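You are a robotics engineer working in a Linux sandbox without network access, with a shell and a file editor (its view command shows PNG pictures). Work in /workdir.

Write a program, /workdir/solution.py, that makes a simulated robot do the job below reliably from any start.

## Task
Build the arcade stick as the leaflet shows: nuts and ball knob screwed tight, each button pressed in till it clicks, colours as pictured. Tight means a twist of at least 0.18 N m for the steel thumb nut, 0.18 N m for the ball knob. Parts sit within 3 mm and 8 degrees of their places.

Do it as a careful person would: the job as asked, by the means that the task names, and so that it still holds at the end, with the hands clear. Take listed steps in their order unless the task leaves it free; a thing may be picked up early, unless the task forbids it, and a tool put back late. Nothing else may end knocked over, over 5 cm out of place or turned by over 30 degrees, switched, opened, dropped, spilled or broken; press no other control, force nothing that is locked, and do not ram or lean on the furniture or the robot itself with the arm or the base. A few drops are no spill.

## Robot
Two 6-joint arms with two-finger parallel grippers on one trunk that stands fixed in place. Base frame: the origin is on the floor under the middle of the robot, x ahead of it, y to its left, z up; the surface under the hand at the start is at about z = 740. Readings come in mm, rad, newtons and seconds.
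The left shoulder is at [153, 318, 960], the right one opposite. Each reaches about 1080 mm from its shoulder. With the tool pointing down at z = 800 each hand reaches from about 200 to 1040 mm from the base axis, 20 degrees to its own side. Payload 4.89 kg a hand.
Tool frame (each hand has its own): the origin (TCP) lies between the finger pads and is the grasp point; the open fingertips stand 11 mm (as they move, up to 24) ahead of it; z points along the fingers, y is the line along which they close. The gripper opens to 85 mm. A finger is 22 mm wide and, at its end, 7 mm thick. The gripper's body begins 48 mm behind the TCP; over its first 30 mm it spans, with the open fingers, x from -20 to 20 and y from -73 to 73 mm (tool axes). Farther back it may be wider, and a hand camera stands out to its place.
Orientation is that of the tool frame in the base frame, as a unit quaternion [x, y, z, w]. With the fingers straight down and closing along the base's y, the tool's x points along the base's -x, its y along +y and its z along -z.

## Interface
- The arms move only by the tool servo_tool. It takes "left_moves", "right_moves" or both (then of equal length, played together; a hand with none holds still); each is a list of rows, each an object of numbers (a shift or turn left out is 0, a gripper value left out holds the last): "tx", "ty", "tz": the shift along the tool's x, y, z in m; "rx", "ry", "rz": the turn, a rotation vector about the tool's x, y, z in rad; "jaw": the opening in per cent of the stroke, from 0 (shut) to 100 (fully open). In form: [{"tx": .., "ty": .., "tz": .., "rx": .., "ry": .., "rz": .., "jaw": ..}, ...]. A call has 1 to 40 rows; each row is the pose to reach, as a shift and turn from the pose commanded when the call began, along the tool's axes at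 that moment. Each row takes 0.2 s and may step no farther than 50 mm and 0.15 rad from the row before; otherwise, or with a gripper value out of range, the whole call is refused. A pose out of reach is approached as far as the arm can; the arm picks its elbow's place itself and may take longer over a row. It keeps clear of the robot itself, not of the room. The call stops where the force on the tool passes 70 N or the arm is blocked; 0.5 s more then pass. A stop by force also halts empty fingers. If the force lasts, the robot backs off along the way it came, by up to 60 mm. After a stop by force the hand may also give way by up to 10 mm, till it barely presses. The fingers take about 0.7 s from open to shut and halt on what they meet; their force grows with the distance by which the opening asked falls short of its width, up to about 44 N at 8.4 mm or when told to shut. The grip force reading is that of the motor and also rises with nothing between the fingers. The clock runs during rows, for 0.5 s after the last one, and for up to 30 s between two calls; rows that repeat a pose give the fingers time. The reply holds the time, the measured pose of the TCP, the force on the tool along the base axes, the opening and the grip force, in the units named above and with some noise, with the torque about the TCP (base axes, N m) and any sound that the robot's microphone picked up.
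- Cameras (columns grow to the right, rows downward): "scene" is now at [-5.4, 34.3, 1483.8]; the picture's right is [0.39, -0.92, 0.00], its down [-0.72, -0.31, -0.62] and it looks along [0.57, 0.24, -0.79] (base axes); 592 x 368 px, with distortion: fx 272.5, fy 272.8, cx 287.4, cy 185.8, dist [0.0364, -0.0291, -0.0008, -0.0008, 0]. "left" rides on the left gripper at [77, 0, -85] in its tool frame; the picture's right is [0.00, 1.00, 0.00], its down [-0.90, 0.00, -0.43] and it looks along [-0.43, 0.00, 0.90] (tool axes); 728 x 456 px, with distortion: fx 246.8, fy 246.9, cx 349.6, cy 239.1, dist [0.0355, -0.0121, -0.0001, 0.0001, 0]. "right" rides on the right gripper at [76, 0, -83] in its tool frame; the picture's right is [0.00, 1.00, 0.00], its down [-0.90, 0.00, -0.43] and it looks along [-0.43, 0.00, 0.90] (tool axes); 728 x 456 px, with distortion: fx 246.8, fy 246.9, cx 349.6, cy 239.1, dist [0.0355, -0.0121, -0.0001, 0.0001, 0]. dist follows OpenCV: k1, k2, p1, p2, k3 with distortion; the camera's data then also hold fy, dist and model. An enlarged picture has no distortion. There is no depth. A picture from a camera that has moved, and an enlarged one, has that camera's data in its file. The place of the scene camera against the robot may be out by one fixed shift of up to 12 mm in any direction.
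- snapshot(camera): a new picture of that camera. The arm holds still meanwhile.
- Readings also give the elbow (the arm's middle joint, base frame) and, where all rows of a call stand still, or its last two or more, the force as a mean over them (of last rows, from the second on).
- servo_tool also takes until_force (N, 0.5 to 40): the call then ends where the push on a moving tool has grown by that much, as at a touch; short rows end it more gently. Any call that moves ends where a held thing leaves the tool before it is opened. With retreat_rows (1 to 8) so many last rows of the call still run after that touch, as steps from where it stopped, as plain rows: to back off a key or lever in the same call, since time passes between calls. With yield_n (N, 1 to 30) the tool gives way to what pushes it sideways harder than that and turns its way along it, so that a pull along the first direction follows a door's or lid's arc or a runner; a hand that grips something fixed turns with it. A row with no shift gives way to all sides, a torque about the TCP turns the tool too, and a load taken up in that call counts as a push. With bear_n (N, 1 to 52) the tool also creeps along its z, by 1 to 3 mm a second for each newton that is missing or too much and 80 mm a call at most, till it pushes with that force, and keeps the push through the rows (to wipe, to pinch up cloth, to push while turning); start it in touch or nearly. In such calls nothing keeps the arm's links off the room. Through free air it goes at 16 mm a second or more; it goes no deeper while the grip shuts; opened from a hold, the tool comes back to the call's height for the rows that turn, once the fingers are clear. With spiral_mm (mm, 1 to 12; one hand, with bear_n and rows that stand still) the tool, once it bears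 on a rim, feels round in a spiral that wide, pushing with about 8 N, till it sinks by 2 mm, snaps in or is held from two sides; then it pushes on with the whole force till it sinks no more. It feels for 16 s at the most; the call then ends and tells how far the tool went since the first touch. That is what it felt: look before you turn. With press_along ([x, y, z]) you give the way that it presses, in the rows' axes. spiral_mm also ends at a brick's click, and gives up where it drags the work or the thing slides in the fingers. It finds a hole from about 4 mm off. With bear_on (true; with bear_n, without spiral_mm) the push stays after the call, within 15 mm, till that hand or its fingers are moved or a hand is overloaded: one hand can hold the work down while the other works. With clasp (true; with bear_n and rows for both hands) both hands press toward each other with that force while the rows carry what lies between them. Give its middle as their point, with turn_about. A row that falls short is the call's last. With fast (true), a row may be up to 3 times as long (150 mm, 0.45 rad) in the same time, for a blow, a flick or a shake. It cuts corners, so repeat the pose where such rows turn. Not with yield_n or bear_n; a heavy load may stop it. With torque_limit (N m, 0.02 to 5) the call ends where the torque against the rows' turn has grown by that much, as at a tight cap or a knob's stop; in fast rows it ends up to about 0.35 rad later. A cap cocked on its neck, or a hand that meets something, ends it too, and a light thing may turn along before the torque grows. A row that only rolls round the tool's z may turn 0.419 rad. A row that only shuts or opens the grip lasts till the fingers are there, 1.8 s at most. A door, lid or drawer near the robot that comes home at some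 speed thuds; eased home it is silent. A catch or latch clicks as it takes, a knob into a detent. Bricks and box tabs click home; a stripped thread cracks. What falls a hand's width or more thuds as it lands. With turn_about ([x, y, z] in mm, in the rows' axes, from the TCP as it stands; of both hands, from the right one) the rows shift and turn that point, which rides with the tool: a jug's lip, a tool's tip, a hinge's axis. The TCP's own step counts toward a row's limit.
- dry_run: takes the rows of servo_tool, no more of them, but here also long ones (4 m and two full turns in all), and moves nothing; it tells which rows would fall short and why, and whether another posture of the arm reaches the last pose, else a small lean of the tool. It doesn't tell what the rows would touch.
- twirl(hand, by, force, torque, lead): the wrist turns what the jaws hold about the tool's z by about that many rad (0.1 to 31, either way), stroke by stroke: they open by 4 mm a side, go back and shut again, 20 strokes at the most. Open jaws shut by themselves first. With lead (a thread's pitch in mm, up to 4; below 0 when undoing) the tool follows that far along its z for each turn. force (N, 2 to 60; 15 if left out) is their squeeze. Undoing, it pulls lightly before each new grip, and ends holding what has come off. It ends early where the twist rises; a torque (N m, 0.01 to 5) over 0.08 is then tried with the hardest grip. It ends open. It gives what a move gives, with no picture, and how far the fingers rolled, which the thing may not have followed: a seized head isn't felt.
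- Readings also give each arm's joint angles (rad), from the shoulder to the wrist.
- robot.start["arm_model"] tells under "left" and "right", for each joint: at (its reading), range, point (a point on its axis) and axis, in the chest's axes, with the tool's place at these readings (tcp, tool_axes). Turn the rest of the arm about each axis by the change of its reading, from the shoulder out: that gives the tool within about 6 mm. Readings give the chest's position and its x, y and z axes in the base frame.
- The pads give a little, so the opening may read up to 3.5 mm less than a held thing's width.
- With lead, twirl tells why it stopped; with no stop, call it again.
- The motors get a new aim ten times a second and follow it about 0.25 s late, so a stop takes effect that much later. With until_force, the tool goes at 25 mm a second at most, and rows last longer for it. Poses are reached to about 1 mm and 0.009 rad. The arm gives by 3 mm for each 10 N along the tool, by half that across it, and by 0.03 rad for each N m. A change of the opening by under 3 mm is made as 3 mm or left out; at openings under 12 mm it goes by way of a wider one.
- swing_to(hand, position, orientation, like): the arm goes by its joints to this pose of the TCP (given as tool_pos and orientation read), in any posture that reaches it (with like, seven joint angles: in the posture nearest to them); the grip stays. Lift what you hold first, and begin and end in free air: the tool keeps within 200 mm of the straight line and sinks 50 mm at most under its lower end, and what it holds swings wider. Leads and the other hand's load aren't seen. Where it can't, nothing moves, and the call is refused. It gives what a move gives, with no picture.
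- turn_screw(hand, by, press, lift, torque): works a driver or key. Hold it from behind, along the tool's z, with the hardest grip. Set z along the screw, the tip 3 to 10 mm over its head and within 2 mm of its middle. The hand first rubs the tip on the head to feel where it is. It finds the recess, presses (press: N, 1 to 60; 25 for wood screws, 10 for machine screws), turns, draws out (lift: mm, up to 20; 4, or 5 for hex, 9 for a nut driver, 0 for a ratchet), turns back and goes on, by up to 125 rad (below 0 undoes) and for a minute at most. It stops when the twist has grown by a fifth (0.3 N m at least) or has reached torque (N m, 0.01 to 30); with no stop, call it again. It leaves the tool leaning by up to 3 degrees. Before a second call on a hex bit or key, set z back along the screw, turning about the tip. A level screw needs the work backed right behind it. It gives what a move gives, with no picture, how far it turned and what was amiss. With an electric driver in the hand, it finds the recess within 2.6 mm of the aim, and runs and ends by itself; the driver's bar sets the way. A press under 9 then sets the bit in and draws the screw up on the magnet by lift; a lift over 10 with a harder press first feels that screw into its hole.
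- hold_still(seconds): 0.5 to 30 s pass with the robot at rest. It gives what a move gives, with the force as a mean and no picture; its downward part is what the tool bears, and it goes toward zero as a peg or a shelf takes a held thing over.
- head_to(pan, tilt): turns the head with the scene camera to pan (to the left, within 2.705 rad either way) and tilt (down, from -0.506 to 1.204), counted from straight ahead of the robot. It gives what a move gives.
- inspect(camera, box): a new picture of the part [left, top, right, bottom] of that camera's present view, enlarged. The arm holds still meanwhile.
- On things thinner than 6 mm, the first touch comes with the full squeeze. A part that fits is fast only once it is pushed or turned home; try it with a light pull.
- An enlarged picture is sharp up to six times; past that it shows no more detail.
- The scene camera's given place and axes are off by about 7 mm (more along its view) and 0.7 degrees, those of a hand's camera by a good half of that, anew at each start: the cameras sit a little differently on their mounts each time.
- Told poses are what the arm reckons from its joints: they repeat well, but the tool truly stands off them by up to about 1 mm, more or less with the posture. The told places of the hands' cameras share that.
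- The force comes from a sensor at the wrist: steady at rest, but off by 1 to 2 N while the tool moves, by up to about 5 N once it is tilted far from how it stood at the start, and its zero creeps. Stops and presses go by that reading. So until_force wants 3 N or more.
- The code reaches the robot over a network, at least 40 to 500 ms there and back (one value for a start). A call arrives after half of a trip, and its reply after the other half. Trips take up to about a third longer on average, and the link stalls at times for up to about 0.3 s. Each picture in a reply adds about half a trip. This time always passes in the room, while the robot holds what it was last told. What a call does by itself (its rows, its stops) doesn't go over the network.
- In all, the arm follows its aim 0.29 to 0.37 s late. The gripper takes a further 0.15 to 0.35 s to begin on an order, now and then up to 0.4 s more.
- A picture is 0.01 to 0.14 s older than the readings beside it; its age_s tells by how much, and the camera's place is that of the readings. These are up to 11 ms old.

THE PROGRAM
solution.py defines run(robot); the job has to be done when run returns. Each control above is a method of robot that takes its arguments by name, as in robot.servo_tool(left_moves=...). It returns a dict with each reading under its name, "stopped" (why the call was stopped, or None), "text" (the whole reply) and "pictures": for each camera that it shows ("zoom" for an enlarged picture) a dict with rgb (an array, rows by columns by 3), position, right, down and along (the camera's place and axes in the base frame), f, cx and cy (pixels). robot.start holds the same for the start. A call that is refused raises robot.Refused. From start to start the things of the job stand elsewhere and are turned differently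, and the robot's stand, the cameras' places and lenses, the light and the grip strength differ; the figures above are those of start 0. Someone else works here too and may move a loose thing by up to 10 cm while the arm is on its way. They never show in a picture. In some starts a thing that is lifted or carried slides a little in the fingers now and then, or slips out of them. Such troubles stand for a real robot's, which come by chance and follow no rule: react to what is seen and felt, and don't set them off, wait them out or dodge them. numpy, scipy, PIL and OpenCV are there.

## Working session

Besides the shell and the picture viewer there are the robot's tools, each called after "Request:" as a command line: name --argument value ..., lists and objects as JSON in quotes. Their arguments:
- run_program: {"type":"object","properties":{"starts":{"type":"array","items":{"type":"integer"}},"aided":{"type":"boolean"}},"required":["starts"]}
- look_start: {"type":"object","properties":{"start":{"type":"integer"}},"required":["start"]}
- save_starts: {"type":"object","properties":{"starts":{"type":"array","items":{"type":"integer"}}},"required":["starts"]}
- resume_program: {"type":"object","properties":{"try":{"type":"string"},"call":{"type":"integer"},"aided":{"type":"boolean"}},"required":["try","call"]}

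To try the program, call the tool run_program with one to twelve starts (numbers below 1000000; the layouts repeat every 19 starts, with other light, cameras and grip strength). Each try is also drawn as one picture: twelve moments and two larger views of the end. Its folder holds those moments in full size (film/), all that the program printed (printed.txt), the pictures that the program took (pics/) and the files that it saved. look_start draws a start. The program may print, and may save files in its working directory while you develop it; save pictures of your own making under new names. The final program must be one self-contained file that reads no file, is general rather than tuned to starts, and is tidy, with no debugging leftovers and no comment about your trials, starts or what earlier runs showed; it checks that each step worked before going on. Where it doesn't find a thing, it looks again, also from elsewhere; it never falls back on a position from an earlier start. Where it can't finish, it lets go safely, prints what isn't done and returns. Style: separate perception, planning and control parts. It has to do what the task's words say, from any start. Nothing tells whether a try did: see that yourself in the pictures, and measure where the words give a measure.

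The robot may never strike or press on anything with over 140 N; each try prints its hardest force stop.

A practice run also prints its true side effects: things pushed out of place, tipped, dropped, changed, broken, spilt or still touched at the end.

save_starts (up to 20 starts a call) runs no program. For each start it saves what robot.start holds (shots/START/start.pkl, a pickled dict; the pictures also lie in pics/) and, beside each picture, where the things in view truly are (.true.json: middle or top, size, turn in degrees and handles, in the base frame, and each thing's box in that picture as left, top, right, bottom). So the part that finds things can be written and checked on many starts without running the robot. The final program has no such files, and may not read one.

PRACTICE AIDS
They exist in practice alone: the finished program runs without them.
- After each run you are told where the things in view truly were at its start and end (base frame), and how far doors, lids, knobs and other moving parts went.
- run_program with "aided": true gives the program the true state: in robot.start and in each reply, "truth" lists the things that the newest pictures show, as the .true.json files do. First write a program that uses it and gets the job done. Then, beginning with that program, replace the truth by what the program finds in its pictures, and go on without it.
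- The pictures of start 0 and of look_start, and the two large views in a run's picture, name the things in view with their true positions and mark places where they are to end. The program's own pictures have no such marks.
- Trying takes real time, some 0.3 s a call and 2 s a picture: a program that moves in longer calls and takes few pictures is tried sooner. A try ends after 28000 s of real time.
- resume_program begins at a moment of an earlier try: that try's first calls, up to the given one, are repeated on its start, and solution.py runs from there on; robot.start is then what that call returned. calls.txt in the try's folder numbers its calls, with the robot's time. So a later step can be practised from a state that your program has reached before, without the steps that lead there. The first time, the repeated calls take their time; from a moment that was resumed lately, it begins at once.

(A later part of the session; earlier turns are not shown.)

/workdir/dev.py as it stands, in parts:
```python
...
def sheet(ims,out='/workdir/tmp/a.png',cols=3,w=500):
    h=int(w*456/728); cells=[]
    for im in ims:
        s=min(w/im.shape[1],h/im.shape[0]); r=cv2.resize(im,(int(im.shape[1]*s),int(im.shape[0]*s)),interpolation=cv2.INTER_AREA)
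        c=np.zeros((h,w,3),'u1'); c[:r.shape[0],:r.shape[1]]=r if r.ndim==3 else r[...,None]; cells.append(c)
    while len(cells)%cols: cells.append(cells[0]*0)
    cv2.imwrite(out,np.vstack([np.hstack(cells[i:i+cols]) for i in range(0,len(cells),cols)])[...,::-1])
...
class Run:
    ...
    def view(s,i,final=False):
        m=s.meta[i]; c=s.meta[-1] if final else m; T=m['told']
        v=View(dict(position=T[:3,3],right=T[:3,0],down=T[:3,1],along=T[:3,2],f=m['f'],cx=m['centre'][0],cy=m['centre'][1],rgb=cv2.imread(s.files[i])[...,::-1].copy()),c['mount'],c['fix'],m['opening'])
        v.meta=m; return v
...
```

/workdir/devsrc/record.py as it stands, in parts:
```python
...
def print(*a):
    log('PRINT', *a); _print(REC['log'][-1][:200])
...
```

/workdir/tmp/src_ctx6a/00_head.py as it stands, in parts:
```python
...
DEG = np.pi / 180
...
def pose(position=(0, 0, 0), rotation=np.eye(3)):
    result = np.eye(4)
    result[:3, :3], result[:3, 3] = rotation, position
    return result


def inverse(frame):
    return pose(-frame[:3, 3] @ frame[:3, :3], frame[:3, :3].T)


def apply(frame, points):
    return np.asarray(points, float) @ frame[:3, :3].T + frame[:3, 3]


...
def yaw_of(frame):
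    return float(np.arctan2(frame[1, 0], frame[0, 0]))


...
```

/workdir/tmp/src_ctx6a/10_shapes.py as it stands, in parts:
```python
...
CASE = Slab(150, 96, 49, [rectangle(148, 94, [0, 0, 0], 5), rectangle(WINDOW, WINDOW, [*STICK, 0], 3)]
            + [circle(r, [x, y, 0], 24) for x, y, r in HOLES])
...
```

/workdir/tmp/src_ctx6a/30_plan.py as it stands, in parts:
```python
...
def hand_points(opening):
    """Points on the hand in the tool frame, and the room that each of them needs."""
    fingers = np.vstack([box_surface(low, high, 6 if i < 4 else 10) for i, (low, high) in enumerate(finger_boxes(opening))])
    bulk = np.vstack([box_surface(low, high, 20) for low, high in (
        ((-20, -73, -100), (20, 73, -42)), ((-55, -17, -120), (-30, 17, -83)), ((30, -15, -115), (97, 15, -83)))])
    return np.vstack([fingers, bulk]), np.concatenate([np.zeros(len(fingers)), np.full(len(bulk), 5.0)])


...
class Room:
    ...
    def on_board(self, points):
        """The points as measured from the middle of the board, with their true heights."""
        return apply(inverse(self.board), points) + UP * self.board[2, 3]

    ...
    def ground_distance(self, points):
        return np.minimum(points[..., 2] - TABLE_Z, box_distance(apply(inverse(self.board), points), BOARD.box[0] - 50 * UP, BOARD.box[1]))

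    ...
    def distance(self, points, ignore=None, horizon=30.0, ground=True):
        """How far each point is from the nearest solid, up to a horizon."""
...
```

View /workdir/runs/014_start27/film.png

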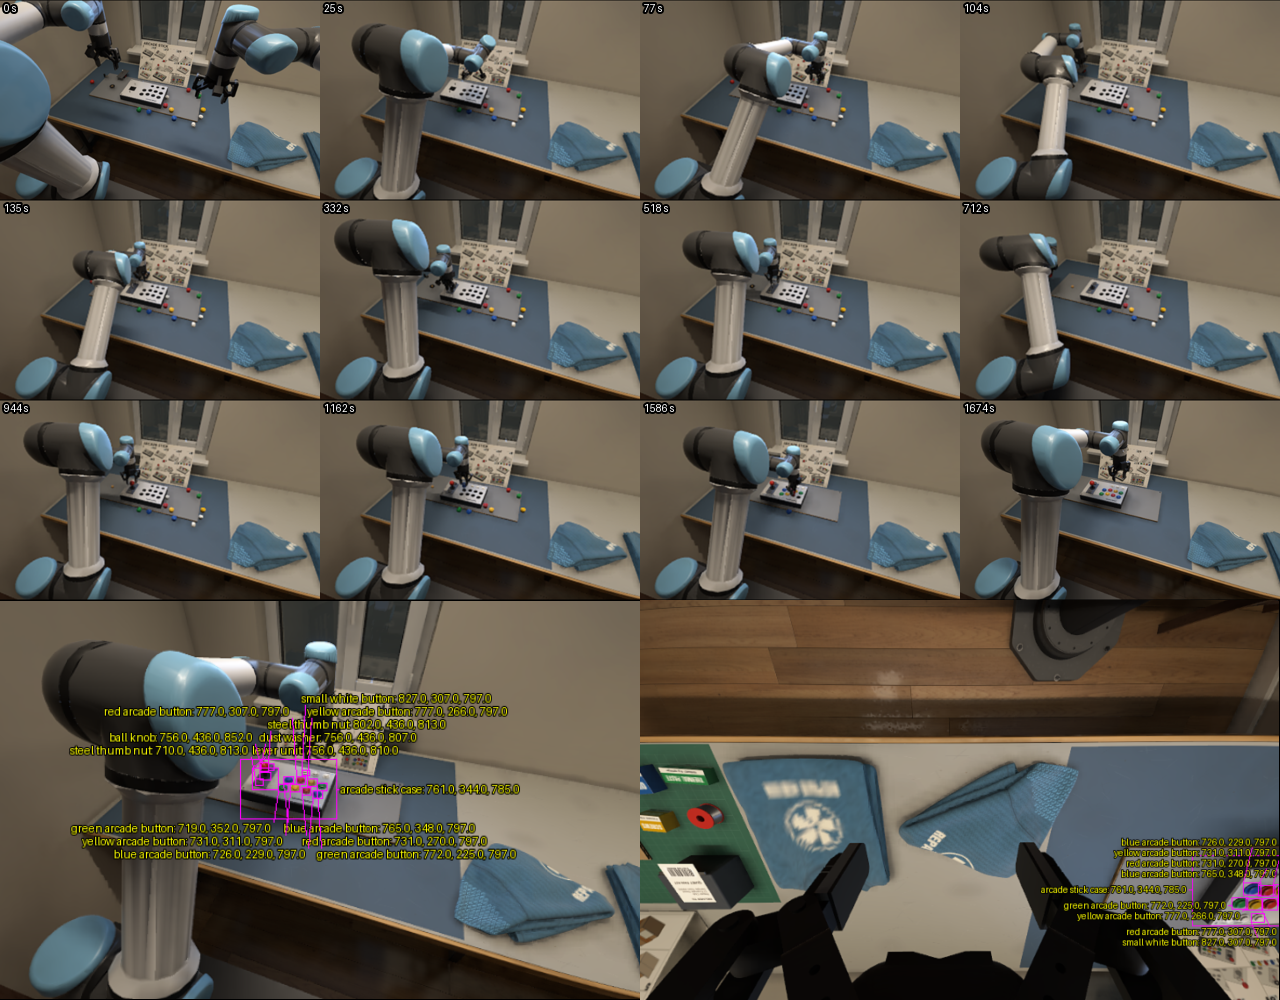

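```bash
cd /workdir && sed -n 66,80p runs/014_start27/log.txt | cut -c1-300; echo ...; sed -n 305,350p runs/014_start27/log.txt | cut -c1-300
```

```text
[554 s c139 p32] feel ([801.3 436.4 839.8] 4) {'step': 1} -> 4.57 at [801.3 436.6 844.4] F[0.3, 0.3, 1.0] w0.0 stopped in row 9 (left hand): the force on the tool changed by as much as was asked; the c  
[554 s c139 p32] touch (<place thumb nut -92.00 41.00> 1)  -> 0.56  
[555 s c140 p32] ===== 3 shaft sleeve
[557 s c142 p33] examine (<shaft sleeve [888.1 760.4 754.6] t0 s0.80 tr0.00> [-0.  0.  1.])  -> (. (<ball knob [777.9 807.3 757.3] t143 s0.92 tr0.94> <something [889.5 760.8 756. ] t0 s0.00 tr0.00>))  
[562 s c144 p34] examine (<something [612.3 330.9 756. ] t0 s0.00 tr0.00> [-0.  0.  1.])  -> (. (<blue button [616.1 262.2 759.1] t44 s0.72 tr0.52> <something [614.3 332.1 756. ] t0 s0.00 tr0.00>))  
[565 s c146 p35] examine (<white button [605.1 -32.3 752.9] t86 s0.53 tr0.00> [-0.  0.  1.])  -> (. (<blue button [617.7  90.8 754.5] t0 s0.85 tr0.67> <white button [679.9 -69.3 754.6] t0 s0.75 tr0.76> <white button [605.5 -32.4 752.7] t85 s0.57 tr0.53>))  cpu 1.3
[569 s c148 p36] examine (<something [614.3 332.1 756. ] t0 s0.00 tr0.00> [ 0.2 -0.3  0.9])  -> (. (<green button [615.7 334.1 756. ] t82 s0.49 tr0.45>))  
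[573 s c150 p37] examine (<something [889.5 760.8 756. ] t0 s0.00 tr0.00> [ 0.2 -0.3  0.9])  -> (. ())  
[576 s c152 p38] track_case (.)  -> True [760.71, 345.15, 800.69] yaw -90.19 tilt 0.34 sup 0.74 
[579 s c154 p39] track_case (.)  -> True [761.16, 344.78, 800.86] yaw -90.22 tilt 0.11 sup 0.72 
[579 s c154 p39] survey_panel (shaft sleeve [0.2 0.3 0.9])  -> None lever0 thumb0 shaft1 dust 1 ball 1 white3 blue 2 red b2 yello2 green2 somet1 
[620 s c175 p49] survey ((-200 -500) (200 480) [0.2 0.3 0.9])  -> None lever0 thumb0 shaft3 dust 2 ball 1 white3 blue 2 red b2 yello2 green2 somet1 cpu 15.9
[624 s c177 p50] examine (<shaft sleeve [810.7 480.7 811.4] t94 s0.55 tr0.00> [0.2 0.3 0.9])  -> (. (<shaft sleeve [800.8 460.5 810.5] t91 s0.63 tr0.58>))  
[624 s c177 p50] locate (shaft sleeve)  -> (<shaft sleeve [800.8 460.5 810.5] t91 s0.63 tr0.58> .)  cpu 21.0
[624 s c177 p50] pick ([875.7 503.7 934.5] <shaft sleeve [800.8 460.5 810.5] t91 s0.63 tr0.58> <place shaft sleeve -92.00 -5.00>) RAISED Trouble('the shaft sleeve lies where the fingers cannot take it')
...
[1302 s c468 p102] closes_on (33.20 33.20)  -> True at [569.3   2.8 778. ] F[0.0, -0.2, -0.2] w33.2   
[1304 s c469 p102] take (<green button [569.3   2.5 754.5] t0 s0.69 tr0.65> <grip w33.2 o49 lean0 c0.0 putNone>)  -> None  
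[1312 s c472 p103] fit_in_fingers (<green button [ 0.3 -0.  23.5] t180 s0.00 tr0.00> .)  -> <green button [-0.4 -0.  24.7] t180 s0.72 tr0.00>  
[1312 s c473 p104] track_case (.)  -> True [760.79, 344.93, 800.62] yaw -90.10 tilt 0.15 sup 0.80 
[1319 s c477 p104] feel ([770.4 226.2 827.4] 10) {'step': 1.5} -> 0.30 at [770.3 226.5 827.4] F[-0.1, -0.3, -0.7] w33.2   
[1322 s c479 p104] set_in (<place green button 119.00 10.00>)  -> <place green button 119.00 10.00>  
[1326 s c482 p104] feel ([770.5 225.9 839.9] 4) {'step': 3} -> 0.34 at [770.8 225.8 839.8] F[-0.5, -0.4, -0.3] w0.0   
[1329 s c483 p104] feel ([770.5 225.9 829.9] 4) {'step': 1} -> 5.92 at [770.8 225.8 835.8] F[-0.3, -0.2, 0.4] w0.0 stopped in row 8 (left hand): the force on the tool changed by as much as was asked; the c  
[1329 s c483 p104] touch (<place green button 119.00 10.00> 2)  -> 1.91  
[1332 s c484 p104]     heard: snap
[1332 s c484 p104] bear (25 [ 0. -0. -1.])  -> None at [770.6 225.8 834.4] F[-7.0, 1.4, 25.4] w0.0   
[1334 s c486 p104] ===== 13 green button
[1336 s c488 p105] examine (<green button [613.2 330.  755.7] t84 s0.75 tr0.00> [-0.  0.  1.])  -> (. (<blue button [615.8 261.7 759. ] t44 s0.75 tr0.54> <something [613.4 331.8 756. ] t0 s0.00 tr0.00>))  
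[1340 s c490 p106] examine (<something [ 507.  -235.3  756. ] t0 s0.00 tr0.00> [-0.  0.  1.])  -> (. ())  
[1342 s c492 p107] examine (<shaft sleeve [ 533.1 -259.6  748. ] t87 s0.72 tr0.00> [-0.  0.  1.])  -> (. (<shaft sleeve [ 481.9 -237.3  748.2] t85 s0.52 tr0.48>))  cpu 1.9
[1345 s c494 p108] examine (<shaft sleeve [ 481.9 -237.3  748.2] t85 s0.52 tr0.00> [-0.  0.  1.])  -> (. ())  cpu 1.1
[1351 s c496 p109] examine (<shaft sleeve [800.8 460.5 810.5] t91 s0.63 tr0.00> [ 0.2 -0.3  0.9])  -> (. ())  
[1353 s c498 p110] examine (<something [613.4 331.8 756. ] t0 s0.00 tr0.00> [ 0.2 -0.3  0.9])  -> (. (<something [613.6 331.4 756. ] t0 s0.00 tr0.00>))  
[1361 s c501 p111] examine (<shaft sleeve [ 481.9 -237.3  748.2] t85 s0.52 tr0.00> [ 0.2 -0.3  0.9])  -> (. (<thumb nut [ 473.8 -258.5  752.2] t87 s0.63 tr0.59> <shaft sleeve [ 450.1 -251.1  747.7] t92 s0.46 tr0.43>))  cpu 2.6
[1366 s c503 p112] examine (<shaft sleeve [ 533.1 -259.6  748. ] t87 s0.72 tr0.00> [ 0.2 -0.3  0.9])  -> (. (<shaft sleeve [ 493.2 -240.9  747.5] t88 s0.54 tr0.50>))  cpu 2.0
[1369 s c505 p113] examine (<shaft sleeve [ 450.1 -251.1  747.7] t92 s0.46 tr0.00> [ 0.2 -0.3  0.9])  -> (. (<shaft sleeve [ 451.8 -266.7  754.7] t0 s0.51 tr0.51>))  cpu 2.5
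[1373 s c507 p114] examine (<shaft sleeve [ 451.8 -266.7  754.7] t0 s0.51 tr0.00> [ 0.2 -0.3  0.9])  -> (. ())  cpu 1.9
[1376 s c509 p115] examine (<thumb nut [ 473.8 -258.5  752.2] t87 s0.63 tr0.00> [ 0.2 -0.3  0.9])  -> (. (<shaft sleeve [ 457.4 -254.2  747.9] t85 s0.49 tr0.45> <shaft sleeve [ 522.7 -255.8  747.5] t87 s0.47 tr0.44> <shaft sleeve [ 482.5 -238.3  747.3] t89 s0.51 tr0.46>))  cpu 4.0
[1385 s c511 p116] track_case (.)  -> True [760.97, 344.61, 800.37] yaw -90.09 tilt 0.14 sup 0.80 
[1387 s c513 p117] track_case (.)  -> True [761.3, 344.9, 800.55] yaw -90.04 tilt 0.20 sup 0.77 
[1387 s c513 p117] survey_panel (green button [0.2 0.3 0.9])  -> None lever0 thumb0 shaft5 dust 0 ball 0 white0 blue 1 red b1 yello1 green0 somet1 
[1419 s c534 p127] survey ((-200 -500) (200 480) [0.2 0.3 0.9])  -> None lever0 thumb0 shaft5 dust 0 ball 0 white0 blue 1 red b1 yello1 green1 somet0 cpu 6.8
[1423 s c536 p128] examine (<green button [613.4 330.5 755.7] t84 s0.77 tr0.00> [0.2 0.3 0.9])  -> (. (<blue button [615.7 261.8 759.2] t44 s0.78 tr0.57> <green button [612.1 331.6 755.6] t84 s0.54 tr0.50>))  
[1423 s c536 p128] locate (green button)  -> (<green button [612.1 331.6 755.6] t84 s0.54 tr0.50> .)  cpu 26.4
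[1423 s c536 p128] pick ([683.8 373.6 868.8] <green button [612.1 331.6 755.6] t84 s0.54 tr0.50> <place green button -8.00 -42.00>)  -> <grip w33.2 o49 lean34 c1.6 put15>  
[1427 s c538 p129] second_look (<green button [612.1 331.6 755.6] t84 s0.54 tr0.50> .)  -> <green button [612.1 331.  755.7] t84 s0.58 tr0.50>  cpu 1.4
[1427 s c538 p129] pick ([569.  330.2 812.6] <green button [612.1 331.  755.7] t84 s0.58 tr0.50> <place green button -8.00 -42.00>)  -> <grip w33.2 o49 lean34 c1.5 put15>  
[1435 s c541 p129] feel ([597.9 330.2 771.1] 5)  -> 0.31 at [597.9 330.2 770.8] F[-0.9, -1.2, -0.5] w48.7   
[1437 s c542 p129] closes_on (33.20 33.20)  -> True at [598.  330.2 770.9] F[-0.9, -1.2, -0.4] w32.9   
[1438 s c543 p129] take (<green button [612.1 331.  755.7] t84 s0.58 tr0.50> <grip w33.2 o49 lean34 c1.5 put15>)  -> None  
[1444 s c545 p129] feel ([559.1 383.2 781. ] 4)  -> 0.50 at [558.7 383.  780.8] F[-0.6, 0.9, 0.1] w32.9   
[1447 s c546 p129] feel ([559.1 383.2 772. ] 3) {'step': 1.0} -> 3.54 at [559.1 382.7 775.5] F[-0.4, 0.7, 0.2] w32.9 stopped in row 8 (left hand): the force on the tool changed by as much as was asked; the c  
[1449 s c548 p129] put_down (15)  -> None  
[1451 s c550 p130] examine (<green button [550.1 382.6 756.8] t15 s0.00 tr0.00> [-0.  0.  1.])  -> (. (<blue button [614.9 261.4 759.4] t45 s0.76 tr0.55> <green button [552.2 383.2 754.6] t0 s0.52 tr0.53>))  
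[1451 s c550 p130] locate (green button)  -> (<green button [552.2 383.2 754.6] t0 s0.52 tr0.53> .)  
[1451 s c550 p130] pick ([595.5 383.1 890.1] <green button [552.2 383.2 754.6] t0 s0.52 tr0.53> <place green button -8.00 -42.00>)  -> <grip w33.2 o49 lean0 c0.1 putNone>  
[1454 s c552 p131] second_look (<green button [552.2 383.2 754.6] t0 s0.52 tr0.53> .)  -> <green button [552.3 383.1 754.5] t0 s0.57 tr0.53>  
[1454 s c552 p131] pick ([552.9 383.7 827.1] <green button [552.3 383.1 754.5] t0 s0.57 tr0.53> <place green button -8.00 -42.00>)  -> <grip w33.2 o49 lean0 c0.0 putNone>  
[1459 s c554 p131] feel ([552.3 383.1 777.7] 5)  -> 0.49 at [552.6 383.4 777.5] F[0.0, -0.5, -0.5] w49.9   
[1461 s c555 p131] closes_on (33.20 33.20)  -> True at [552.6 383.4 777.5] F[0.0, -0.4, -0.5] w33.2   
[1462 s c556 p131] take (<green button [552.3 383.1 754.5] t0 s0.57 tr0.53> <grip w33.2 o49 lean0 c0.0 putNone>)  -> None  
```

```bash
cd /workdir && cat dev.py; for s in 18 19 13; do echo "== $s"; grep -n -B6 -A8 "PRINT" runs/014_start$s/log.txt | cut -c1-250 | head -75; done
```

```text
import glob,pickle,sys,time
import numpy as np
np.set_printoptions(precision=2,suppress=True,linewidth=170)
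for _f in sorted(glob.glob('/workdir/src/*.py')): exec(compile(open(_f).read(),_f,'exec'))
def overlay(view,items,crop=None):
    im=(255*(view.rgb/255.)**0.7).astype('u1').copy()
    for shape,frame in items:
        P,_=visible_outline(shape,frame,view)
        for q in view.project(P): cv2.circle(im,tuple(int(round(x*4)) for x in q),5,(255,0,255),-1,cv2.LINE_AA,2)
    return im
def sheet(ims,out='/workdir/tmp/a.png',cols=3,w=500):
    h=int(w*456/728); cells=[]
    for im in ims:
        s=min(w/im.shape[1],h/im.shape[0]); r=cv2.resize(im,(int(im.shape[1]*s),int(im.shape[0]*s)),interpolation=cv2.INTER_AREA)
        c=np.zeros((h,w,3),'u1'); c[:r.shape[0],:r.shape[1]]=r if r.ndim==3 else r[...,None]; cells.append(c)
    while len(cells)%cols: cells.append(cells[0]*0)
    cv2.imwrite(out,np.vstack([np.hstack(cells[i:i+cols]) for i in range(0,len(cells),cols)])[...,::-1])
def label(im,text,at=(4,20),s=0.6):
    cv2.putText(im,text,(int(at[0]),int(at[1])),0,s,(0,0,0),3); cv2.putText(im,text,(int(at[0]),int(at[1])),0,s,(255,255,0),1); return im
def undistorted(p):
    K=np.array([[p['f'],0,p['cx']],[0,p['fy'],p['cy']],[0,0,1]]); q=dict(p); q['rgb']=cv2.undistort(p['rgb'],K,np.array(p['dist'])); return q
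KN={'lever unit':LEVER,'shaft sleeve':SLEEVE,'dust washer':WASHER,'steel thumb nut':NUT,'ball knob':BALL,'small white button':WHITE,'blue arcade button':BLUE,'red arcade button':RED,'yellow arcade button':YELLOW,'green arcade button':GREEN}
KN.update({k.name:k for k in KINDS})
KN['something']=UNKNOWN; KN['washer stand']=STAND
def unplain(t): return t and Thing(KN[t[0]],t[1],t[2],0,t[3] if len(t)>3 else 0)
class Run:
    def __init__(s,name):
        s.name=name; s.rec=pickle.load(open(f'/workdir/runs/{name}/rec.pkl','rb')); s.meta=s.rec['views']
        s.files=sorted(glob.glob(f'/workdir/runs/{name}/pics/*_zoom.png'),key=lambda f:int(f.split('/')[-1].split('_')[0]))[-len(s.meta):]
    def view(s,i,final=False):
        m=s.meta[i]; c=s.meta[-1] if final else m; T=m['told']
        v=View(dict(position=T[:3,3],right=T[:3,0],down=T[:3,1],along=T[:3,2],f=m['f'],cx=m['centre'][0],cy=m['centre'][1],rgb=cv2.imread(s.files[i])[...,::-1].copy()),c['mount'],c['fix'],m['opening'])
        v.meta=m; return v
    def room(s,i):
        r=s.meta[i]['room']; room=Room(r['board'],r['case']); room.loose=[unplain(t) for t in r['loose']]; room.fitted=[LEAFLET[k] for k in r['fitted']]
        if 'leaflet' in r: room.leaflet,room.leaflet_doubt=r['leaflet'],r['doubt']
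        return room
    def load(s,i): return unplain(s.meta[i]['room']['load'])
    def called(s,name): return [i for i,m in enumerate(s.meta) if name in m['caller']]
    def tagged(s,t): return [i for i,m in enumerate(s.meta) if m['tag'].startswith(t)]
R10=[f'010_start{s}' for s in (0,2,5,7,8,10,11,12,13,15,16,17)]

def room10(r):
    """refined room for run 010 recordings"""
    import os
    f=f'/workdir/tmp/room_{r.name}.pkl'
    if not os.path.exists(f):
        case=r.meta[-1]['room']['case']; V=[r.view(i,True) for i in range(7)]
        for w in V: w.screens=[(case,CASE.box-[[0,0,15],[0,0,1]])]
        b=refine_board(V,r.meta[-1]['room']['board']); l=find_leaflet([V[0],r.view(7,True)],Room(b,case).leaflet); print(r.name,Room(b,case).on_board(l[:3,3]),yaw_of(l)/DEG)
        pickle.dump((b,case,l),open(f,'wb'))
    b,case,l=pickle.load(open(f,'rb')); room=Room(b,case); room.leaflet=l; room.leaflet_doubt=np.array([2.,2.]); return room
== 18
19-[114 s c52 p21] locate (thumb nut)  -> (<thumb nut [528.8 731.3 747.4] t0 s0.76 tr0.77> .)  
20-[114 s c52 p21] pick ([527.  777.7 880.4] <thumb nut [528.8 731.3 747.4] t0 s0.76 tr0.77> <place thumb nut -92.00 -51.00>)  -> <grip w25.5 o42 lean0 c0.7 putNone>  
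21-[118 s c54 p22] second_look (<thumb nut [528.8 731.3 747.4] t0 s0.76 tr0.77> .)  -> <thumb nut [528.6 732.2 748.4] t8 s0.84 tr0.77>  cpu 1.1
22-[118 s c54 p22] pick ([529.8 731.4 818.6] <thumb nut [528.6 732.2 748.4] t8 s0.84 tr0.77> <place thumb nut -92.00 -51.00>)  -> <grip w25.5 o34 lean8 c1.4 putNone>  
23-[125 s c56 p22] feel ([529.  729.2 769.7] 5)  -> 3.77 at [529.4 728.6 773.4] F[0.0, 0.1, 0.7] w33.5 stopped in row 13 (left hand): the force on the tool changed by as much as was asked; the   
24-[126 s c57 p22] take (<thumb nut [528.6 732.2 748.4] t8 s0.84 tr0.77> <grip w25.5 o34 lean8 c1.4 putNone>) RAISED Trouble('the fingers met something on their way to it')
25:[126 s c57 p22] PRINT thumb nut: the fingers met something on their way to it
26-[129 s c58 p22] feel ([530.4 721.6 822.9] 20)  -> 0.80 at [529.7 721.7 822.5] F[-0.4, -0.2, 0.6] w33.5   
27-[129 s c58 p22] free_up ()  -> None  
28-[129 s c58 p22] take_stock (<place thumb nut -92.00 -51.00> None)  -> None  
29-[131 s c60 p23] examine (<thumb nut [664.9 841.5 762. ] t25 s0.68 tr0.00> [-0.  0.  1.])  -> (. (<dust washer [671.7 768.9 765.4] t0 s0.90 tr0.91> <thumb nut [662.7 838.4 759.4] t0 s0.82 tr0.83>))  
30-[131 s c60 p23] locate (thumb nut)  -> (<thumb nut [662.7 838.4 759.4] t0 s0.82 tr0.83> .)  
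31-[131 s c60 p23] pick ([711.8 835.3 894.7] <thumb nut [662.7 838.4 759.4] t0 s0.82 tr0.83> <place thumb nut -92.00 -51.00>)  -> <grip w25.5 o42 lean0 c0.1 putNone>  
32-[134 s c62 p24] second_look (<thumb nut [662.7 838.4 759.4] t0 s0.82 tr0.83> .) RAISED Trouble('it is not as it was seen')
33:[134 s c62 p24] PRINT thumb nut: it is not as it was seen
34-[134 s c62 p24] free_up ()  -> None  
35-[134 s c62 p24] take_stock (<place thumb nut -92.00 -51.00> None)  -> None  
36-[136 s c64 p25] examine (<thumb nut [662.7 838.4 759.4] t0 s0.82 tr0.00> [ 0.2 -0.3  0.9])  -> (. (<dust washer [671.6 768.7 765.5] t0 s0.92 tr0.95> <thumb nut [605.  832.3 759.4] t0 s0.62 tr0.64>))  
37-[139 s c66 p26] examine (<thumb nut [605.  832.3 759.4] t0 s0.62 tr0.00> [-0.  0.  1.])  -> (. (<thumb nut [529.3 731.1 747.3] t0 s0.86 tr0.88> <dust washer [671.7 769.2 765.4] t0 s0.85 tr0.85> <thumb nut [604.6 832.7 759.4] t0 s0.81 tr0.82>))  
38-[139 s c66 p26] locate (thumb nut)  -> (<thumb nut [604.6 832.7 759.4] t0 s0.81 tr0.82> .)  cpu 1.5
39-[139 s c66 p26] pick ([651.7 832.9 892.7] <thumb nut [604.6 832.7 759.4] t0 s0.81 tr0.82> <place thumb nut -92.00 -51.00>)  -> <grip w25.5 o42 lean0 c0.1 putNone>  
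40-[141 s c68 p27] second_look (<thumb nut [604.6 832.7 759.4] t0 s0.81 tr0.82> .)  -> <thumb nut [604.6 832.7 759.5] t0 s0.78 tr0.82>  
41-[141 s c68 p27] pick ([604.2 831.9 831.7] <thumb nut [604.6 832.7 759.5] t0 s0.78 tr0.82> <place thumb nut -92.00 -51.00>)  -> <grip w25.5 o42 lean0 c0.1 putNone>  
--
118-[693 s c194 p47] locate (ball knob)  -> (<ball knob [509.6 635.5 753.9] t0 s0.92 tr0.93> .)  
119-[693 s c194 p47] pick ([568.6 629.4 853.6] <ball knob [509.6 635.5 753.9] t0 s0.92 tr0.93> <place ball knob -92.00 -5.00>)  -> <grip w34.6 o51 lean0 c0.1 putNone>  
120-[696 s c196 p48] second_look (<ball knob [509.6 635.5 753.9] t0 s0.92 tr0.93> .)  -> <ball knob [509.6 635.6 754.7] t0 s0.88 tr0.93>  
121-[696 s c196 p48] pick ([509.4 635.6 819.1] <ball knob [509.6 635.6 754.7] t0 s0.88 tr0.93> <place ball knob -92.00 -5.00>)  -> <grip w34.6 o51 lean0 c0.1 putNone>  
122-[702 s c198 p48] feel ([509.6 635.6 769.8] 5)  -> 3.30 at [509.4 635.5 773.1] F[-0.7, 0.1, 0.5] w50.7 stopped in row 13 (left hand): the force on the tool changed by as much as was asked; the   
123-[703 s c199 p48] take (<ball knob [509.6 635.6 754.7] t0 s0.88 tr0.93> <grip w34.6 o51 lean0 c0.1 putNone>) RAISED Trouble('the fingers met something on their way to it')
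124:[703 s c199 p48] PRINT ball knob: the fingers met something on their way to it
125-[706 s c200 p48] feel ([509.6 635.2 823.1] 20)  -> 0.41 at [509.8 635.6 823.1] F[0.4, -0.7, 0.5] w50.7   
126-[706 s c200 p48] free_up ()  -> None  
127-[706 s c200 p48] take_stock (<place ball knob -92.00 -5.00> None)  -> None  
128-[708 s c202 p49] examine (<ball knob [509.6 635.6 754.7] t0 s0.88 tr0.00> [ 0.2 -0.3  0.9])  -> (. (<ball knob [509.8 634.4 754.6] t0 s0.87 tr0.82>))  
129-[722 s c208 p52] find_hole (<ball knob [509.6 634.7 754.1] t0 s0.87 tr0.82> .)  -> None <ball knob [509.6 634.7 754.1] t0 s0.87 tr0.82> 
130-[722 s c208 p52] locate (ball knob)  -> (<ball knob [509.6 634.7 754.1] t0 s0.87 tr0.82> .)  
131-[722 s c208 p52] pick ([554.7 629.2 860.5] <ball knob [509.6 634.7 754.1] t0 s0.87 tr0.82> <place ball knob -92.00 -5.00>)  -> <grip w34.6 o51 lean0 c0.4 putNone>  
132-[731 s c211 p53] second_look (<ball knob [509.6 634.7 754.1] t0 s0.87 tr0.82> .)  -> <ball knob [509.5 634.8 754.7] t0 s0.91 tr0.82>  
133-[731 s c211 p53] pick ([509.8 634.  819.3] <ball knob [509.5 634.8 754.7] t0 s0.91 tr0.82> <place ball knob -92.00 -5.00>)  -> <grip w34.6 o51 lean0 c0.1 putNone>  
134-[737 s c214 p53] feel ([509.5 634.8 769.8] 5)  -> 3.01 at [509.7 635.  772.8] F[-0.3, -0.1, 0.8] w50.7 stopped in row 13 (left hand): the force on the tool changed by as much as was asked; the   
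135-[738 s c215 p53] take (<ball knob [509.5 634.8 754.7] t0 s0.91 tr0.82> <grip w34.6 o51 lean0 c0.1 putNone>) RAISED Trouble('the fingers met something on their way to it')
136:[738 s c215 p53] PRINT ball knob: the fingers met something on their way to it
137-[742 s c216 p53] feel ([509.7 634.9 822.8] 20)  -> 0.62 at [509.3 634.6 823.2] F[0.0, -0.4, 0.2] w50.7   
138-[742 s c216 p53] free_up ()  -> None  
139-[742 s c216 p53] take_stock (<place ball knob -92.00 -5.00> None)  -> None  
140-[744 s c218 p54] examine (<ball knob [509.5 634.8 754.7] t0 s0.91 tr0.00> [0.2 0.3 0.9])  -> (. (<ball knob [509.7 635.3 754.7] t0 s0.96 tr0.97>))  
141-[758 s c224 p57] find_hole (<ball knob [509.5 635.  754.1] t0 s0.96 tr0.97> .)  -> None <ball knob [509.5 635.  754.1] t0 s0.96 tr0.97> 
142-[758 s c224 p57] locate (ball knob)  -> (<ball knob [509.5 635.  754.1] t0 s0.96 tr0.97> .)  
143-[758 s c224 p57] pick ([555.1 629.4 860.5] <ball knob [509.5 635.  754.1] t0 s0.96 tr0.97> <place ball knob -92.00 -5.00>)  -> <grip w34.6 o39 lean0 c1.1 putNone>  
144-[762 s c226 p58] second_look (<ball knob [509.5 635.  754.1] t0 s0.96 tr0.97> .)  -> <ball knob [509.4 635.3 754.7] t0 s0.94 tr0.97>  
--
362-[1449 s c531 p104] feel ([471.8 535.6 825.3] 4) {'step': 1} -> 5.60 at [471.7 535.  830.9] F[0.0, -0.5, 1.3] w0.0 stopped in row 8 (left hand): the force on the tool changed by as much as was asked; the c  
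363-[1449 s c531 p104] touch (<place blue button 115.00 -36.00> 2)  -> 1.56  
364-[1452 s c532 p104] bear (25 [ 0.  0. -1.])  -> None at [471.8 535.3 830.5] F[-6.9, -4.1, 25.5] w0.0   
365-[1455 s c533 p104]     heard: snap
366-[1455 s c533 p104] bear (35 [ 0.  0. -1.])  -> None at [468.7 535.4 825.6] F[-16.3, -2.9, 35.3] w0.0   
367-[1458 s c535 p104] free_up ()  -> None  
368:[1459 s c536 p104] PRINT The arcade stick is built.
369:[1459 s c536 p104] PRINT end 17
== 19
20-[106 s c60 p24] pick ([529.3 573.5 892.9] <thumb nut [519.6 619.5 759.3] t0 s0.82 tr0.84> <place thumb nut -92.00 -51.00>)  -> <grip w25.5 o42 lean0 c0.1 putNone>  
21-[108 s c62 p25] second_look (<thumb nut [519.6 619.5 759.3] t0 s0.82 tr0.84> .)  -> <thumb nut [519.4 619.9 759.3] t0 s0.78 tr0.84>  
22-[108 s c62 p25] pick ([519.7 619.7 830.7] <thumb nut [519.4 619.9 759.3] t0 s0.78 tr0.84> <place thumb nut -92.00 -51.00>)  -> <grip w25.5 o42 lean0 c0.1 putNone>  
23-[113 s c64 p25] feel ([519.4 619.9 780.9] 5)  -> 0.49 at [519.2 620.  781.3] F[0.6, -0.5, 0.7] w42.1   
24-[115 s c65 p25] closes_on (25.50 25.50)  -> False at [519.1 620.  781.4] F[0.5, -0.6, 0.7] w20.0   
25-[116 s c66 p25] take (<thumb nut [519.4 619.9 759.3] t0 s0.78 tr0.84> <grip w25.5 o42 lean0 c0.1 putNone>) RAISED Trouble('the fingers did not close on it as they should')
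26:[116 s c66 p25] PRINT thumb nut: the fingers did not close on it as they should
27-[120 s c67 p25] feel ([519.5 620.  831.4] 20)  -> 0.64 at [519.8 620.2 830.9] F[0.3, -0.1, -0.4] w42.1   
28-[120 s c67 p25] free_up ()  -> None  
29-[120 s c67 p25] take_stock (<place thumb nut -92.00 -51.00> None)  -> None  
30-[122 s c69 p26] examine (<thumb nut [692.2 789.8 759.3] t0 s0.83 tr0.00> [-0.  0.  1.])  -> (. (<thumb nut [692.5 789.2 760.7] t10 s0.91 tr0.81>))  cpu 1.2
31-[122 s c69 p26] locate (thumb nut)  -> (<thumb nut [692.5 789.2 760.7] t10 s0.91 tr0.81> .)  cpu 1.2
32-[122 s c69 p26] pick ([704.3 744.3 892.9] <thumb nut [692.5 789.2 760.7] t10 s0.91 tr0.81> <place thumb nut -92.00 -51.00>)  -> <grip w25.5 o42 lean10 c0.1 putNone>  
33-[125 s c71 p27] second_look (<thumb nut [692.5 789.2 760.7] t10 s0.91 tr0.81> .)  -> <thumb nut [692.2 790.4 759.3] t0 s0.76 tr0.81>  
34-[125 s c71 p27] pick ([690.2 802.3 831.3] <thumb nut [692.2 790.4 759.3] t0 s0.76 tr0.81> <place thumb nut -92.00 -51.00>)  -> <grip w25.5 o42 lean0 c0.1 putNone>  
--
57-[360 s c114 p32] second_look (<thumb nut [505.4 685.2 759.4] t0 s0.78 tr0.80> .)  -> <thumb nut [505.2 685.  759.3] t0 s0.65 tr0.80>  
58-[360 s c114 p32] pick ([506.  685.4 830.1] <thumb nut [505.2 685.  759.3] t0 s0.65 tr0.80> <place thumb nut -92.00 41.00>)  -> <grip w25.5 o42 lean0 c0.1 putNone>  
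59-[366 s c116 p32] feel ([505.2 685.  780.8] 5)  -> 0.55 at [504.8 684.8 780.5] F[-0.5, 0.0, 0.1] w41.1   
60-[367 s c117 p32] closes_on (25.50 25.50)  -> True at [504.8 684.9 780.5] F[-0.4, 0.3, 0.1] w26.0   
61-[369 s c118 p32]     stopped in row 2 (left hand): the held thing left the tool; the commanded pose is now the measured one
62-[369 s c118 p32] take (<thumb nut [505.2 685.  759.3] t0 s0.65 tr0.80> <grip w25.5 o42 lean0 c0.1 putNone>) RAISED Trouble('stopped in row 2 (left hand): the held thing left the tool; the commanded pose is now the measured one')
63:[369 s c118 p32] PRINT thumb nut: stopped in row 2 (left hand): the held thing left the tool; the commanded pose is now the measured one
64-[370 s c119 p32] free_up ()  -> [504.9 685.1 810.5]  
65-[378 s c125 p35] survey ([-281.5  131.6] [ 38.5 451.6])  -> None lever0 thumb1 shaft1 dust 1 ball 1 white3 blue 2 red b2 yello2 green2 somet0 cpu 2.1
66-[378 s c125 p35] take_stock (<place thumb nut -92.00 41.00> None)  -> None  cpu 2.1
67-[380 s c127 p36] examine (<thumb nut [521.2 718.9 759.4] t0 s0.68 tr0.00> [-0.  0.  1.])  -> (. (<thumb nut [518.4 719.9 759.3] t0 s0.71 tr0.72>))  cpu 1.3
68-[380 s c127 p36] locate (thumb nut)  -> (<thumb nut [518.4 719.9 759.3] t0 s0.71 tr0.72> .)  cpu 1.3
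69-[380 s c127 p36] pick ([567.5 719.3 892.1] <thumb nut [518.4 719.9 759.3] t0 s0.71 tr0.72> <place thumb nut -92.00 41.00>)  -> <grip w25.5 o42 lean0 c0.1 putNone>  
70-[383 s c129 p37] second_look (<thumb nut [518.4 719.9 759.3] t0 s0.71 tr0.72> .)  -> <thumb nut [519.4 720.  759.3] t180 s0.77 tr0.72>  
71-[383 s c129 p37] pick ([519.1 720.2 831.6] <thumb nut [519.4 720.  759.3] t180 s0.77 tr0.72> <place thumb nut -92.00 41.00>)  -> <grip w25.5 o42 lean0 c0.8 put180>  cpu 12.2
--
399-[1452 s c588 p110] feel ([581.4 441.1 831.5] 4) {'step': 1} -> 6.04 at [581.3 440.5 837.5] F[-0.9, -0.7, 0.8] w0.0 stopped in row 6 (left hand): the force on the tool changed by as much as was asked; the c  
400-[1452 s c588 p110] touch (<place blue button 115.00 -36.00> 2)  -> 2.00  
401-[1454 s c589 p110] bear (25 [ 0. -0. -1.])  -> None at [582.6 440.5 835.6] F[-5.6, -4.6, 26.5] w0.0   
402-[1457 s c590 p110]     heard: snap
403-[1457 s c590 p110] bear (35 [ 0. -0. -1.])  -> None at [582.5 440.6 834.8] F[-6.6, -4.5, 34.3] w0.0   
404-[1459 s c592 p110] free_up ()  -> None  
405:[1461 s c593 p110] PRINT The arcade stick is built.
406:[1461 s c593 p110] PRINT end 17
== 13
192-[968 s c307 p60] pick ([815.4 -47.9 899.8] <blue button [814.8  -1.7 766.5] t0 s0.90 tr0.91> <place blue button -4.00 4.00>)  -> <grip w33.2 o49 lean0 c0.1 putNone>  
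193-[971 s c309 p61] second_look (<blue button [814.8  -1.7 766.5] t0 s0.90 tr0.91> .)  -> <blue button [814.8  -1.7 766.7] t0 s0.88 tr0.91>  
194-[971 s c309 p61] pick ([815.3  -1.7 840.2] <blue button [814.8  -1.7 766.7] t0 s0.88 tr0.91> <place blue button -4.00 4.00>)  -> <grip w33.2 o49 lean0 c0.0 putNone>  
195-[976 s c311 p61] feel ([814.8  -1.7 789.9] 5)  -> 0.65 at [814.5  -1.2 790.1] F[-0.6, 0.5, -0.3] w49.3   
196-[977 s c312 p61] closes_on (33.20 33.20)  -> False at [814.5  -1.2 790.1] F[-0.4, 0.7, -0.4] w28.1   
197-[979 s c313 p61] take (<blue button [814.8  -1.7 766.7] t0 s0.88 tr0.91> <grip w33.2 o49 lean0 c0.0 putNone>) RAISED Trouble('the fingers did not close on it as they should')
198:[979 s c313 p61] PRINT blue button: the fingers did not close on it as they should
199-[982 s c314 p61] feel ([814.5  -1.4 840.1] 20)  -> 0.12 at [814.5  -1.5 840. ] F[0.0, 0.5, -1.3] w49.3   
200-[982 s c314 p61] free_up ()  -> None  
201-[982 s c314 p61] take_stock (<place blue button -4.00 4.00> None)  -> None  
202-[984 s c316 p62] examine (<blue button [686.9 -87.8 754.6] t0 s0.89 tr0.00> [-0.  0.  1.])  -> (. (<green button [596.7 -97.  754.4] t0 s0.83 tr0.83> <blue button [686.7 -87.6 754.5] t0 s0.90 tr0.91>))  
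203-[984 s c316 p62] locate (blue button)  -> (<blue button [686.7 -87.6 754.5] t0 s0.90 tr0.91> .)  
204-[984 s c316 p62] pick ([ 686.1 -134.1  887.5] <blue button [686.7 -87.6 754.5] t0 s0.90 tr0.91> <place blue button -4.00 4.00>)  -> <grip w33.2 o49 lean0 c0.1 putNone>  
205-[986 s c318 p63] second_look (<blue button [686.7 -87.6 754.5] t0 s0.90 tr0.91> .)  -> <blue button [686.8 -87.6 754.6] t0 s0.88 tr0.91>  
206-[986 s c318 p63] pick ([686.7 -86.6 828.6] <blue button [686.8 -87.6 754.6] t0 s0.88 tr0.91> <place blue button -4.00 4.00>)  -> <grip w33.2 o49 lean0 c0.0 putNone>  
--
350-[1312 s c512 p93] feel ([675.9 228.8 830.8] 4) {'step': 1} -> 5.22 at [676.4 228.2 836. ] F[1.0, -0.1, 0.8] w0.0 stopped in row 9 (left hand): the force on the tool changed by as much as was asked; the c  
351-[1312 s c512 p93] touch (<place blue button 115.00 -36.00> 2)  -> 1.15  
352-[1315 s c513 p93] bear (25 [ 0. -0. -1.])  -> None at [676.7 228.2 835.7] F[-4.8, -1.3, 26.4] w0.0   
353-[1318 s c514 p93]     heard: snap
354-[1318 s c514 p93] bear (35 [ 0. -0. -1.])  -> None at [676.5 228.  834.9] F[-8.5, 2.2, 35.3] w0.0   
355-[1320 s c516 p93] free_up ()  -> None  
356:[1322 s c517 p93] PRINT The arcade stick is built.
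357:[1322 s c517 p93] PRINT end 17
```

```bash
cd /workdir && cat > tmp/b6.py <<'EOF'
exec(open('/workdir/dev.py').read())
import os
for d in sorted(glob.glob('/workdir/runs/01[34]_start*')):
    r=Run(os.path.basename(d))
    tr=[t for m in r.meta[:12] for t in (m['truth'] or []) if 'washer' in t.get('name','')]
    if not tr: print(r.name,'no washer'); continue
    w=np.array(tr[0].get('middle'))
    room=r.room(len(r.meta)-1)
    print(r.name, 'board err', (room.board[:2,3]-(w[:2]+[19.3,-275.5])).round(1), 'yaw %.2f'%(yaw_of(room.board)/DEG), 'leaflet', room.on_board(room.leaflet[:3,3]).round(0), room.leaflet_doubt)
EOF
python3 tmp/b6.py
```

```text
Traceback (most recent call last):
  File "/workdir/tmp/b6.py", line 9, in <module>
    print(r.name, 'board err', (room.board[:2,3]-(w[:2]+[19.3,-275.5])).round(1), 'yaw %.2f'%(yaw_of(room.board)/DEG), 'leaflet', room.on_board(room.leaflet[:3,3]).round(0), room.leaflet_doubt)
                                                  ~^^^^
IndexError: too many indices for array: array is 0-dimensional, but 1 were indexed
```

```bash
cd /workdir && python3 -c "
exec(open('dev.py').read())
r=Run('014_start18'); print(r.meta[3]['truth'][:2])"
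```

```text
[{'name': 'arcade stick case', 'centre': [589.0, 505.0, 782.0], 'size': [300.0, 192.0, 66.0], 'yaw': -177.0, 'tilt': 1, 'foot_top_z': [745.0, 819.0]}, {'name': 'lever unit', 'centre': [731.0, 699.0, 788.0], 'size': [54.0, 120.0, 72.0], 'yaw': -90.0, 'tilt': 0, 'foot_top_z': [752.0, 824.0]}]
```

```bash
cd /workdir && sed -i "s/tr\[0\].get('middle')/tr[0]['centre']/" tmp/b6.py && python3 tmp/b6.py
```

```text
013_start0 board err [-0.7  0.9] yaw 0.51 leaflet [181.   5. 744.] [2. 2.]
013_start1 board err [0.1 0.2] yaw 0.16 leaflet [171. -11. 745.] [2. 2.]
013_start10 board err [-1.9  2.5] yaw 0.25 leaflet [179.  34. 744.] [2. 2.]
013_start11 board err [0.6 0.4] yaw -0.03 leaflet [169.   6. 744.] [2. 2.]
013_start12 board err [-0.   0.2] yaw -0.11 leaflet [177.  15. 744.] [2. 2.]
013_start14 board err [-0.9  0.9] yaw 0.27 leaflet [164.   9. 744.] [2. 2.]
013_start17 board err [-0.9 -0.2] yaw -0.31 leaflet [168. -44. 744.] [2. 2.]
013_start3 board err [-1.8 -0.7] yaw -0.23 leaflet [165.  -3. 744.] [2. 2.]
013_start6 board err [-2.  -2.2] yaw -0.03 leaflet [166. -52. 744.] [2. 2.]
013_start7 board err [0.8 1.2] yaw 0.17 leaflet [166. -25. 744.] [2. 2.]
013_start8 board err [ 1.1 -0.9] yaw -0.20 leaflet [170. -68. 744.] [2. 2.]
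013_start9 board err [-0.1  0.8] yaw -0.05 leaflet [167. -51. 745.] [2. 2.]
014_start13 board err [0.  1.3] yaw 0.13 leaflet [180.  41. 744.] [2. 2.]
014_start15 board err [-1.2  0.3] yaw 0.44 leaflet [179. -11. 744.] [2. 2.]
014_start16 board err [-0.7 -0.3] yaw -0.07 leaflet [166. -54. 745.] [2. 2.]
014_start18 board err [1.4 1.1] yaw 0.07 leaflet [175. -55. 745.] [2. 2.]
014_start19 board err [ 0. -0.] yaw -0.00 leaflet [181.   9. 745.] [2. 2.]
014_start2 board err [0.3 0.1] yaw 0.13 leaflet [164.  -1. 744.] [2. 2.]
014_start22 board err [ 0.  -0.6] yaw -0.06 leaflet [164.  -5. 745.] [2. 2.]
014_start25 board err [-1.3 -0.2] yaw -0.15 leaflet [166. -53. 744.] [2. 2.]
014_start27 board err [-0.3 -1. ] yaw -0.13 leaflet [169. -69. 744.] [2. 2.]
014_start36 board err [-0.6  0.1] yaw -0.02 leaflet [166. -45. 745.] [2. 2.]
014_start4 board err [ 0.1 -0.6] yaw 0.14 leaflet [175.  -8. 744.] [2. 2.]
014_start5 board err [-0.6  1.6] yaw 0.25 leaflet [167. -24. 744.] [2. 2.]
```

```bash
cd /workdir && cat > tmp/c6.py <<'EOF'
exec(open('/workdir/dev.py').read())
r=Run('014_start18')
for c,p in ((56,21),(198,47),(214,52)):
    name,kw,rep=r.rec['calls'][c-1]
    tool=pose(rep['left_tool_pos'],Rotation.from_quat(rep['left_orientation']).as_matrix())
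    room=r.room(p)
    print(c,name,tool[:3,3],'y axis',tool[:3,1],'z',tool[:3,2],rep['left_grip_width'],rep['left_wrist_force'],rep.get('left_ft_torque'))
    pts,needs=hand_points(round(rep['left_grip_width']))
    W=apply(tool,pts); room.loose=[]
    d=room.distance(W); g=room.ground_distance(W); cd=CASE.distance(apply(inverse(room.case),W))
    print('  min',d.min(),pts[d.argmin()],'ground',g.min(),pts[g.argmin()],W[g.argmin()],'case',cd.min(),pts[cd.argmin()],W[cd.argmin()])
    print('  board',room.board[:3,3],'case',room.case[:3,3])
    print(rep['text'][:600])
sheet([r.view(21).rgb,r.view(46).rgb,r.view(47).rgb,r.view(52).rgb],cols=2,w=700)
EOF
python3 tmp/c6.py
```

```text
56 servo_tool [529.4 728.6 773.4] y axis [0.12 0.98 0.14] z [-0.02  0.14 -0.99] 33.5 [0.0, 0.1, 0.7] [-0.05, -0.02, 0.0]
  min 2.6784677067188825 [-11.    17.    23.17] ground 1.1784677067188825 [-11.    17.    23.17] [541.83 747.4  752.45] case 50.53776657648182 [-20. -73. -42.] [541.66 648.58 804.04]
  board [691.69 494.55 752.03] case [589.16 504.73 798.8 ]
clock: 125.2
left_tool_pos: [529.4, 728.6, 773.4]
left_orientation: [0.057, 0.996, 0.071, -0.014]
left_wrist_force: [0.0, 0.1, 0.7]
left_ft_torque: [-0.05, -0.02, 0.0]
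left_grip_width: 33.5
left_finger_force: 0.0
left_joint angles: [-0.771, 0.52, 0.0, 2.025, 2.632, 1.686, -0.89]
left_elbow: [215.9, 561.9, 1329.2]
right_tool_pos: [399.5, -510.3, 1109.9]
right_orientation: [-0.001, 1.0, -0.001, 0.0]
right_wrist_force: [0.4, -0.7, -0.2]
right_ft_torque: [0.11, 0.05, 0.0]
right_grip_width: 85.3
right_finger_force: 0.1
right_joint angles: [-0.649, -0.405, 0.0, 1.972, 1.569, 1.573, -0.651]
right_elb
198 servo_tool [509.4 635.5 773.1] y axis [-1.   -0.01  0.  ] z [-0.    0.01 -1.  ] 50.7 [-0.7, 0.1, 0.5] [-0.03, 0.03, 0.0]
  min 2.385880142511269 [ 11.  -32.8  20.8] ground 0.8858801425112689 [ 11.  -32.8  20.8] [542.2  624.8  752.15] case 21.65775219776242 [ 14.  -58.5 -23.2] [568.04 621.7  796.06]
  board [691.69 494.55 752.03] case [588.31 504.94 798.9 ]
clock: 702.0
left_tool_pos: [509.4, 635.5, 773.1]
left_orientation: [0.709, -0.705, -0.003, -0.001]
left_wrist_force: [-0.7, 0.1, 0.5]
left_ft_torque: [-0.03, 0.03, 0.0]
left_grip_width: 50.7
left_finger_force: 0.0
left_joint angles: [-0.717, 0.421, 0.0, 2.166, 2.588, 1.574, 0.859]
left_elbow: [194.9, 529.0, 1348.1]
right_tool_pos: [399.2, -510.0, 1110.0]
right_orientation: [-0.001, 1.0, -0.001, 0.0]
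right_wrist_force: [-0.2, -0.2, -0.5]
right_ft_torque: [0.04, -0.03, 0.03]
right_grip_width: 85.3
right_finger_force: 0.1
right_joint angles: [-0.649, -0.407, 0.0, 1.974, 1.569, 1.573, -0.651]
rig
214 servo_tool [509.7 635.  772.8] y axis [1. 0. 0.] z [ 0.  0. -1.] 50.7 [-0.3, -0.1, 0.8] [0.05, 0.09, 0.02]
  min 2.0111424005452836 [-11.   32.8  20.8] ground 0.5111424005452835 [-11.   32.8  20.8] [542.56 624.12 752.03] case 21.081854434675392 [-14.   58.5 -23.2] [568.21 621.13 796.06]
  board [691.69 494.55 752.03] case [588.31 504.94 798.9 ]
clock: 737.9
left_tool_pos: [509.7, 635.0, 772.8]
left_orientation: [0.706, 0.708, 0.001, 0.0]
left_wrist_force: [-0.3, -0.1, 0.8]
left_ft_torque: [0.05, 0.09, 0.02]
left_grip_width: 50.7
left_finger_force: 0.1
left_joint angles: [-0.717, 0.419, 0.0, 2.168, 2.59, 1.571, -2.285]
left_elbow: [194.9, 529.3, 1348.1]
right_tool_pos: [399.2, -510.0, 1110.0]
right_orientation: [-0.001, 1.0, -0.001, 0.0]
right_wrist_force: [-0.4, -0.7, -0.4]
right_ft_torque: [0.12, -0.04, 0.02]
right_grip_width: 85.3
right_finger_force: 0.1
right_joint angles: [-0.649, -0.407, 0.0, 1.974, 1.569, 1.573, -0.651]
right_e
```

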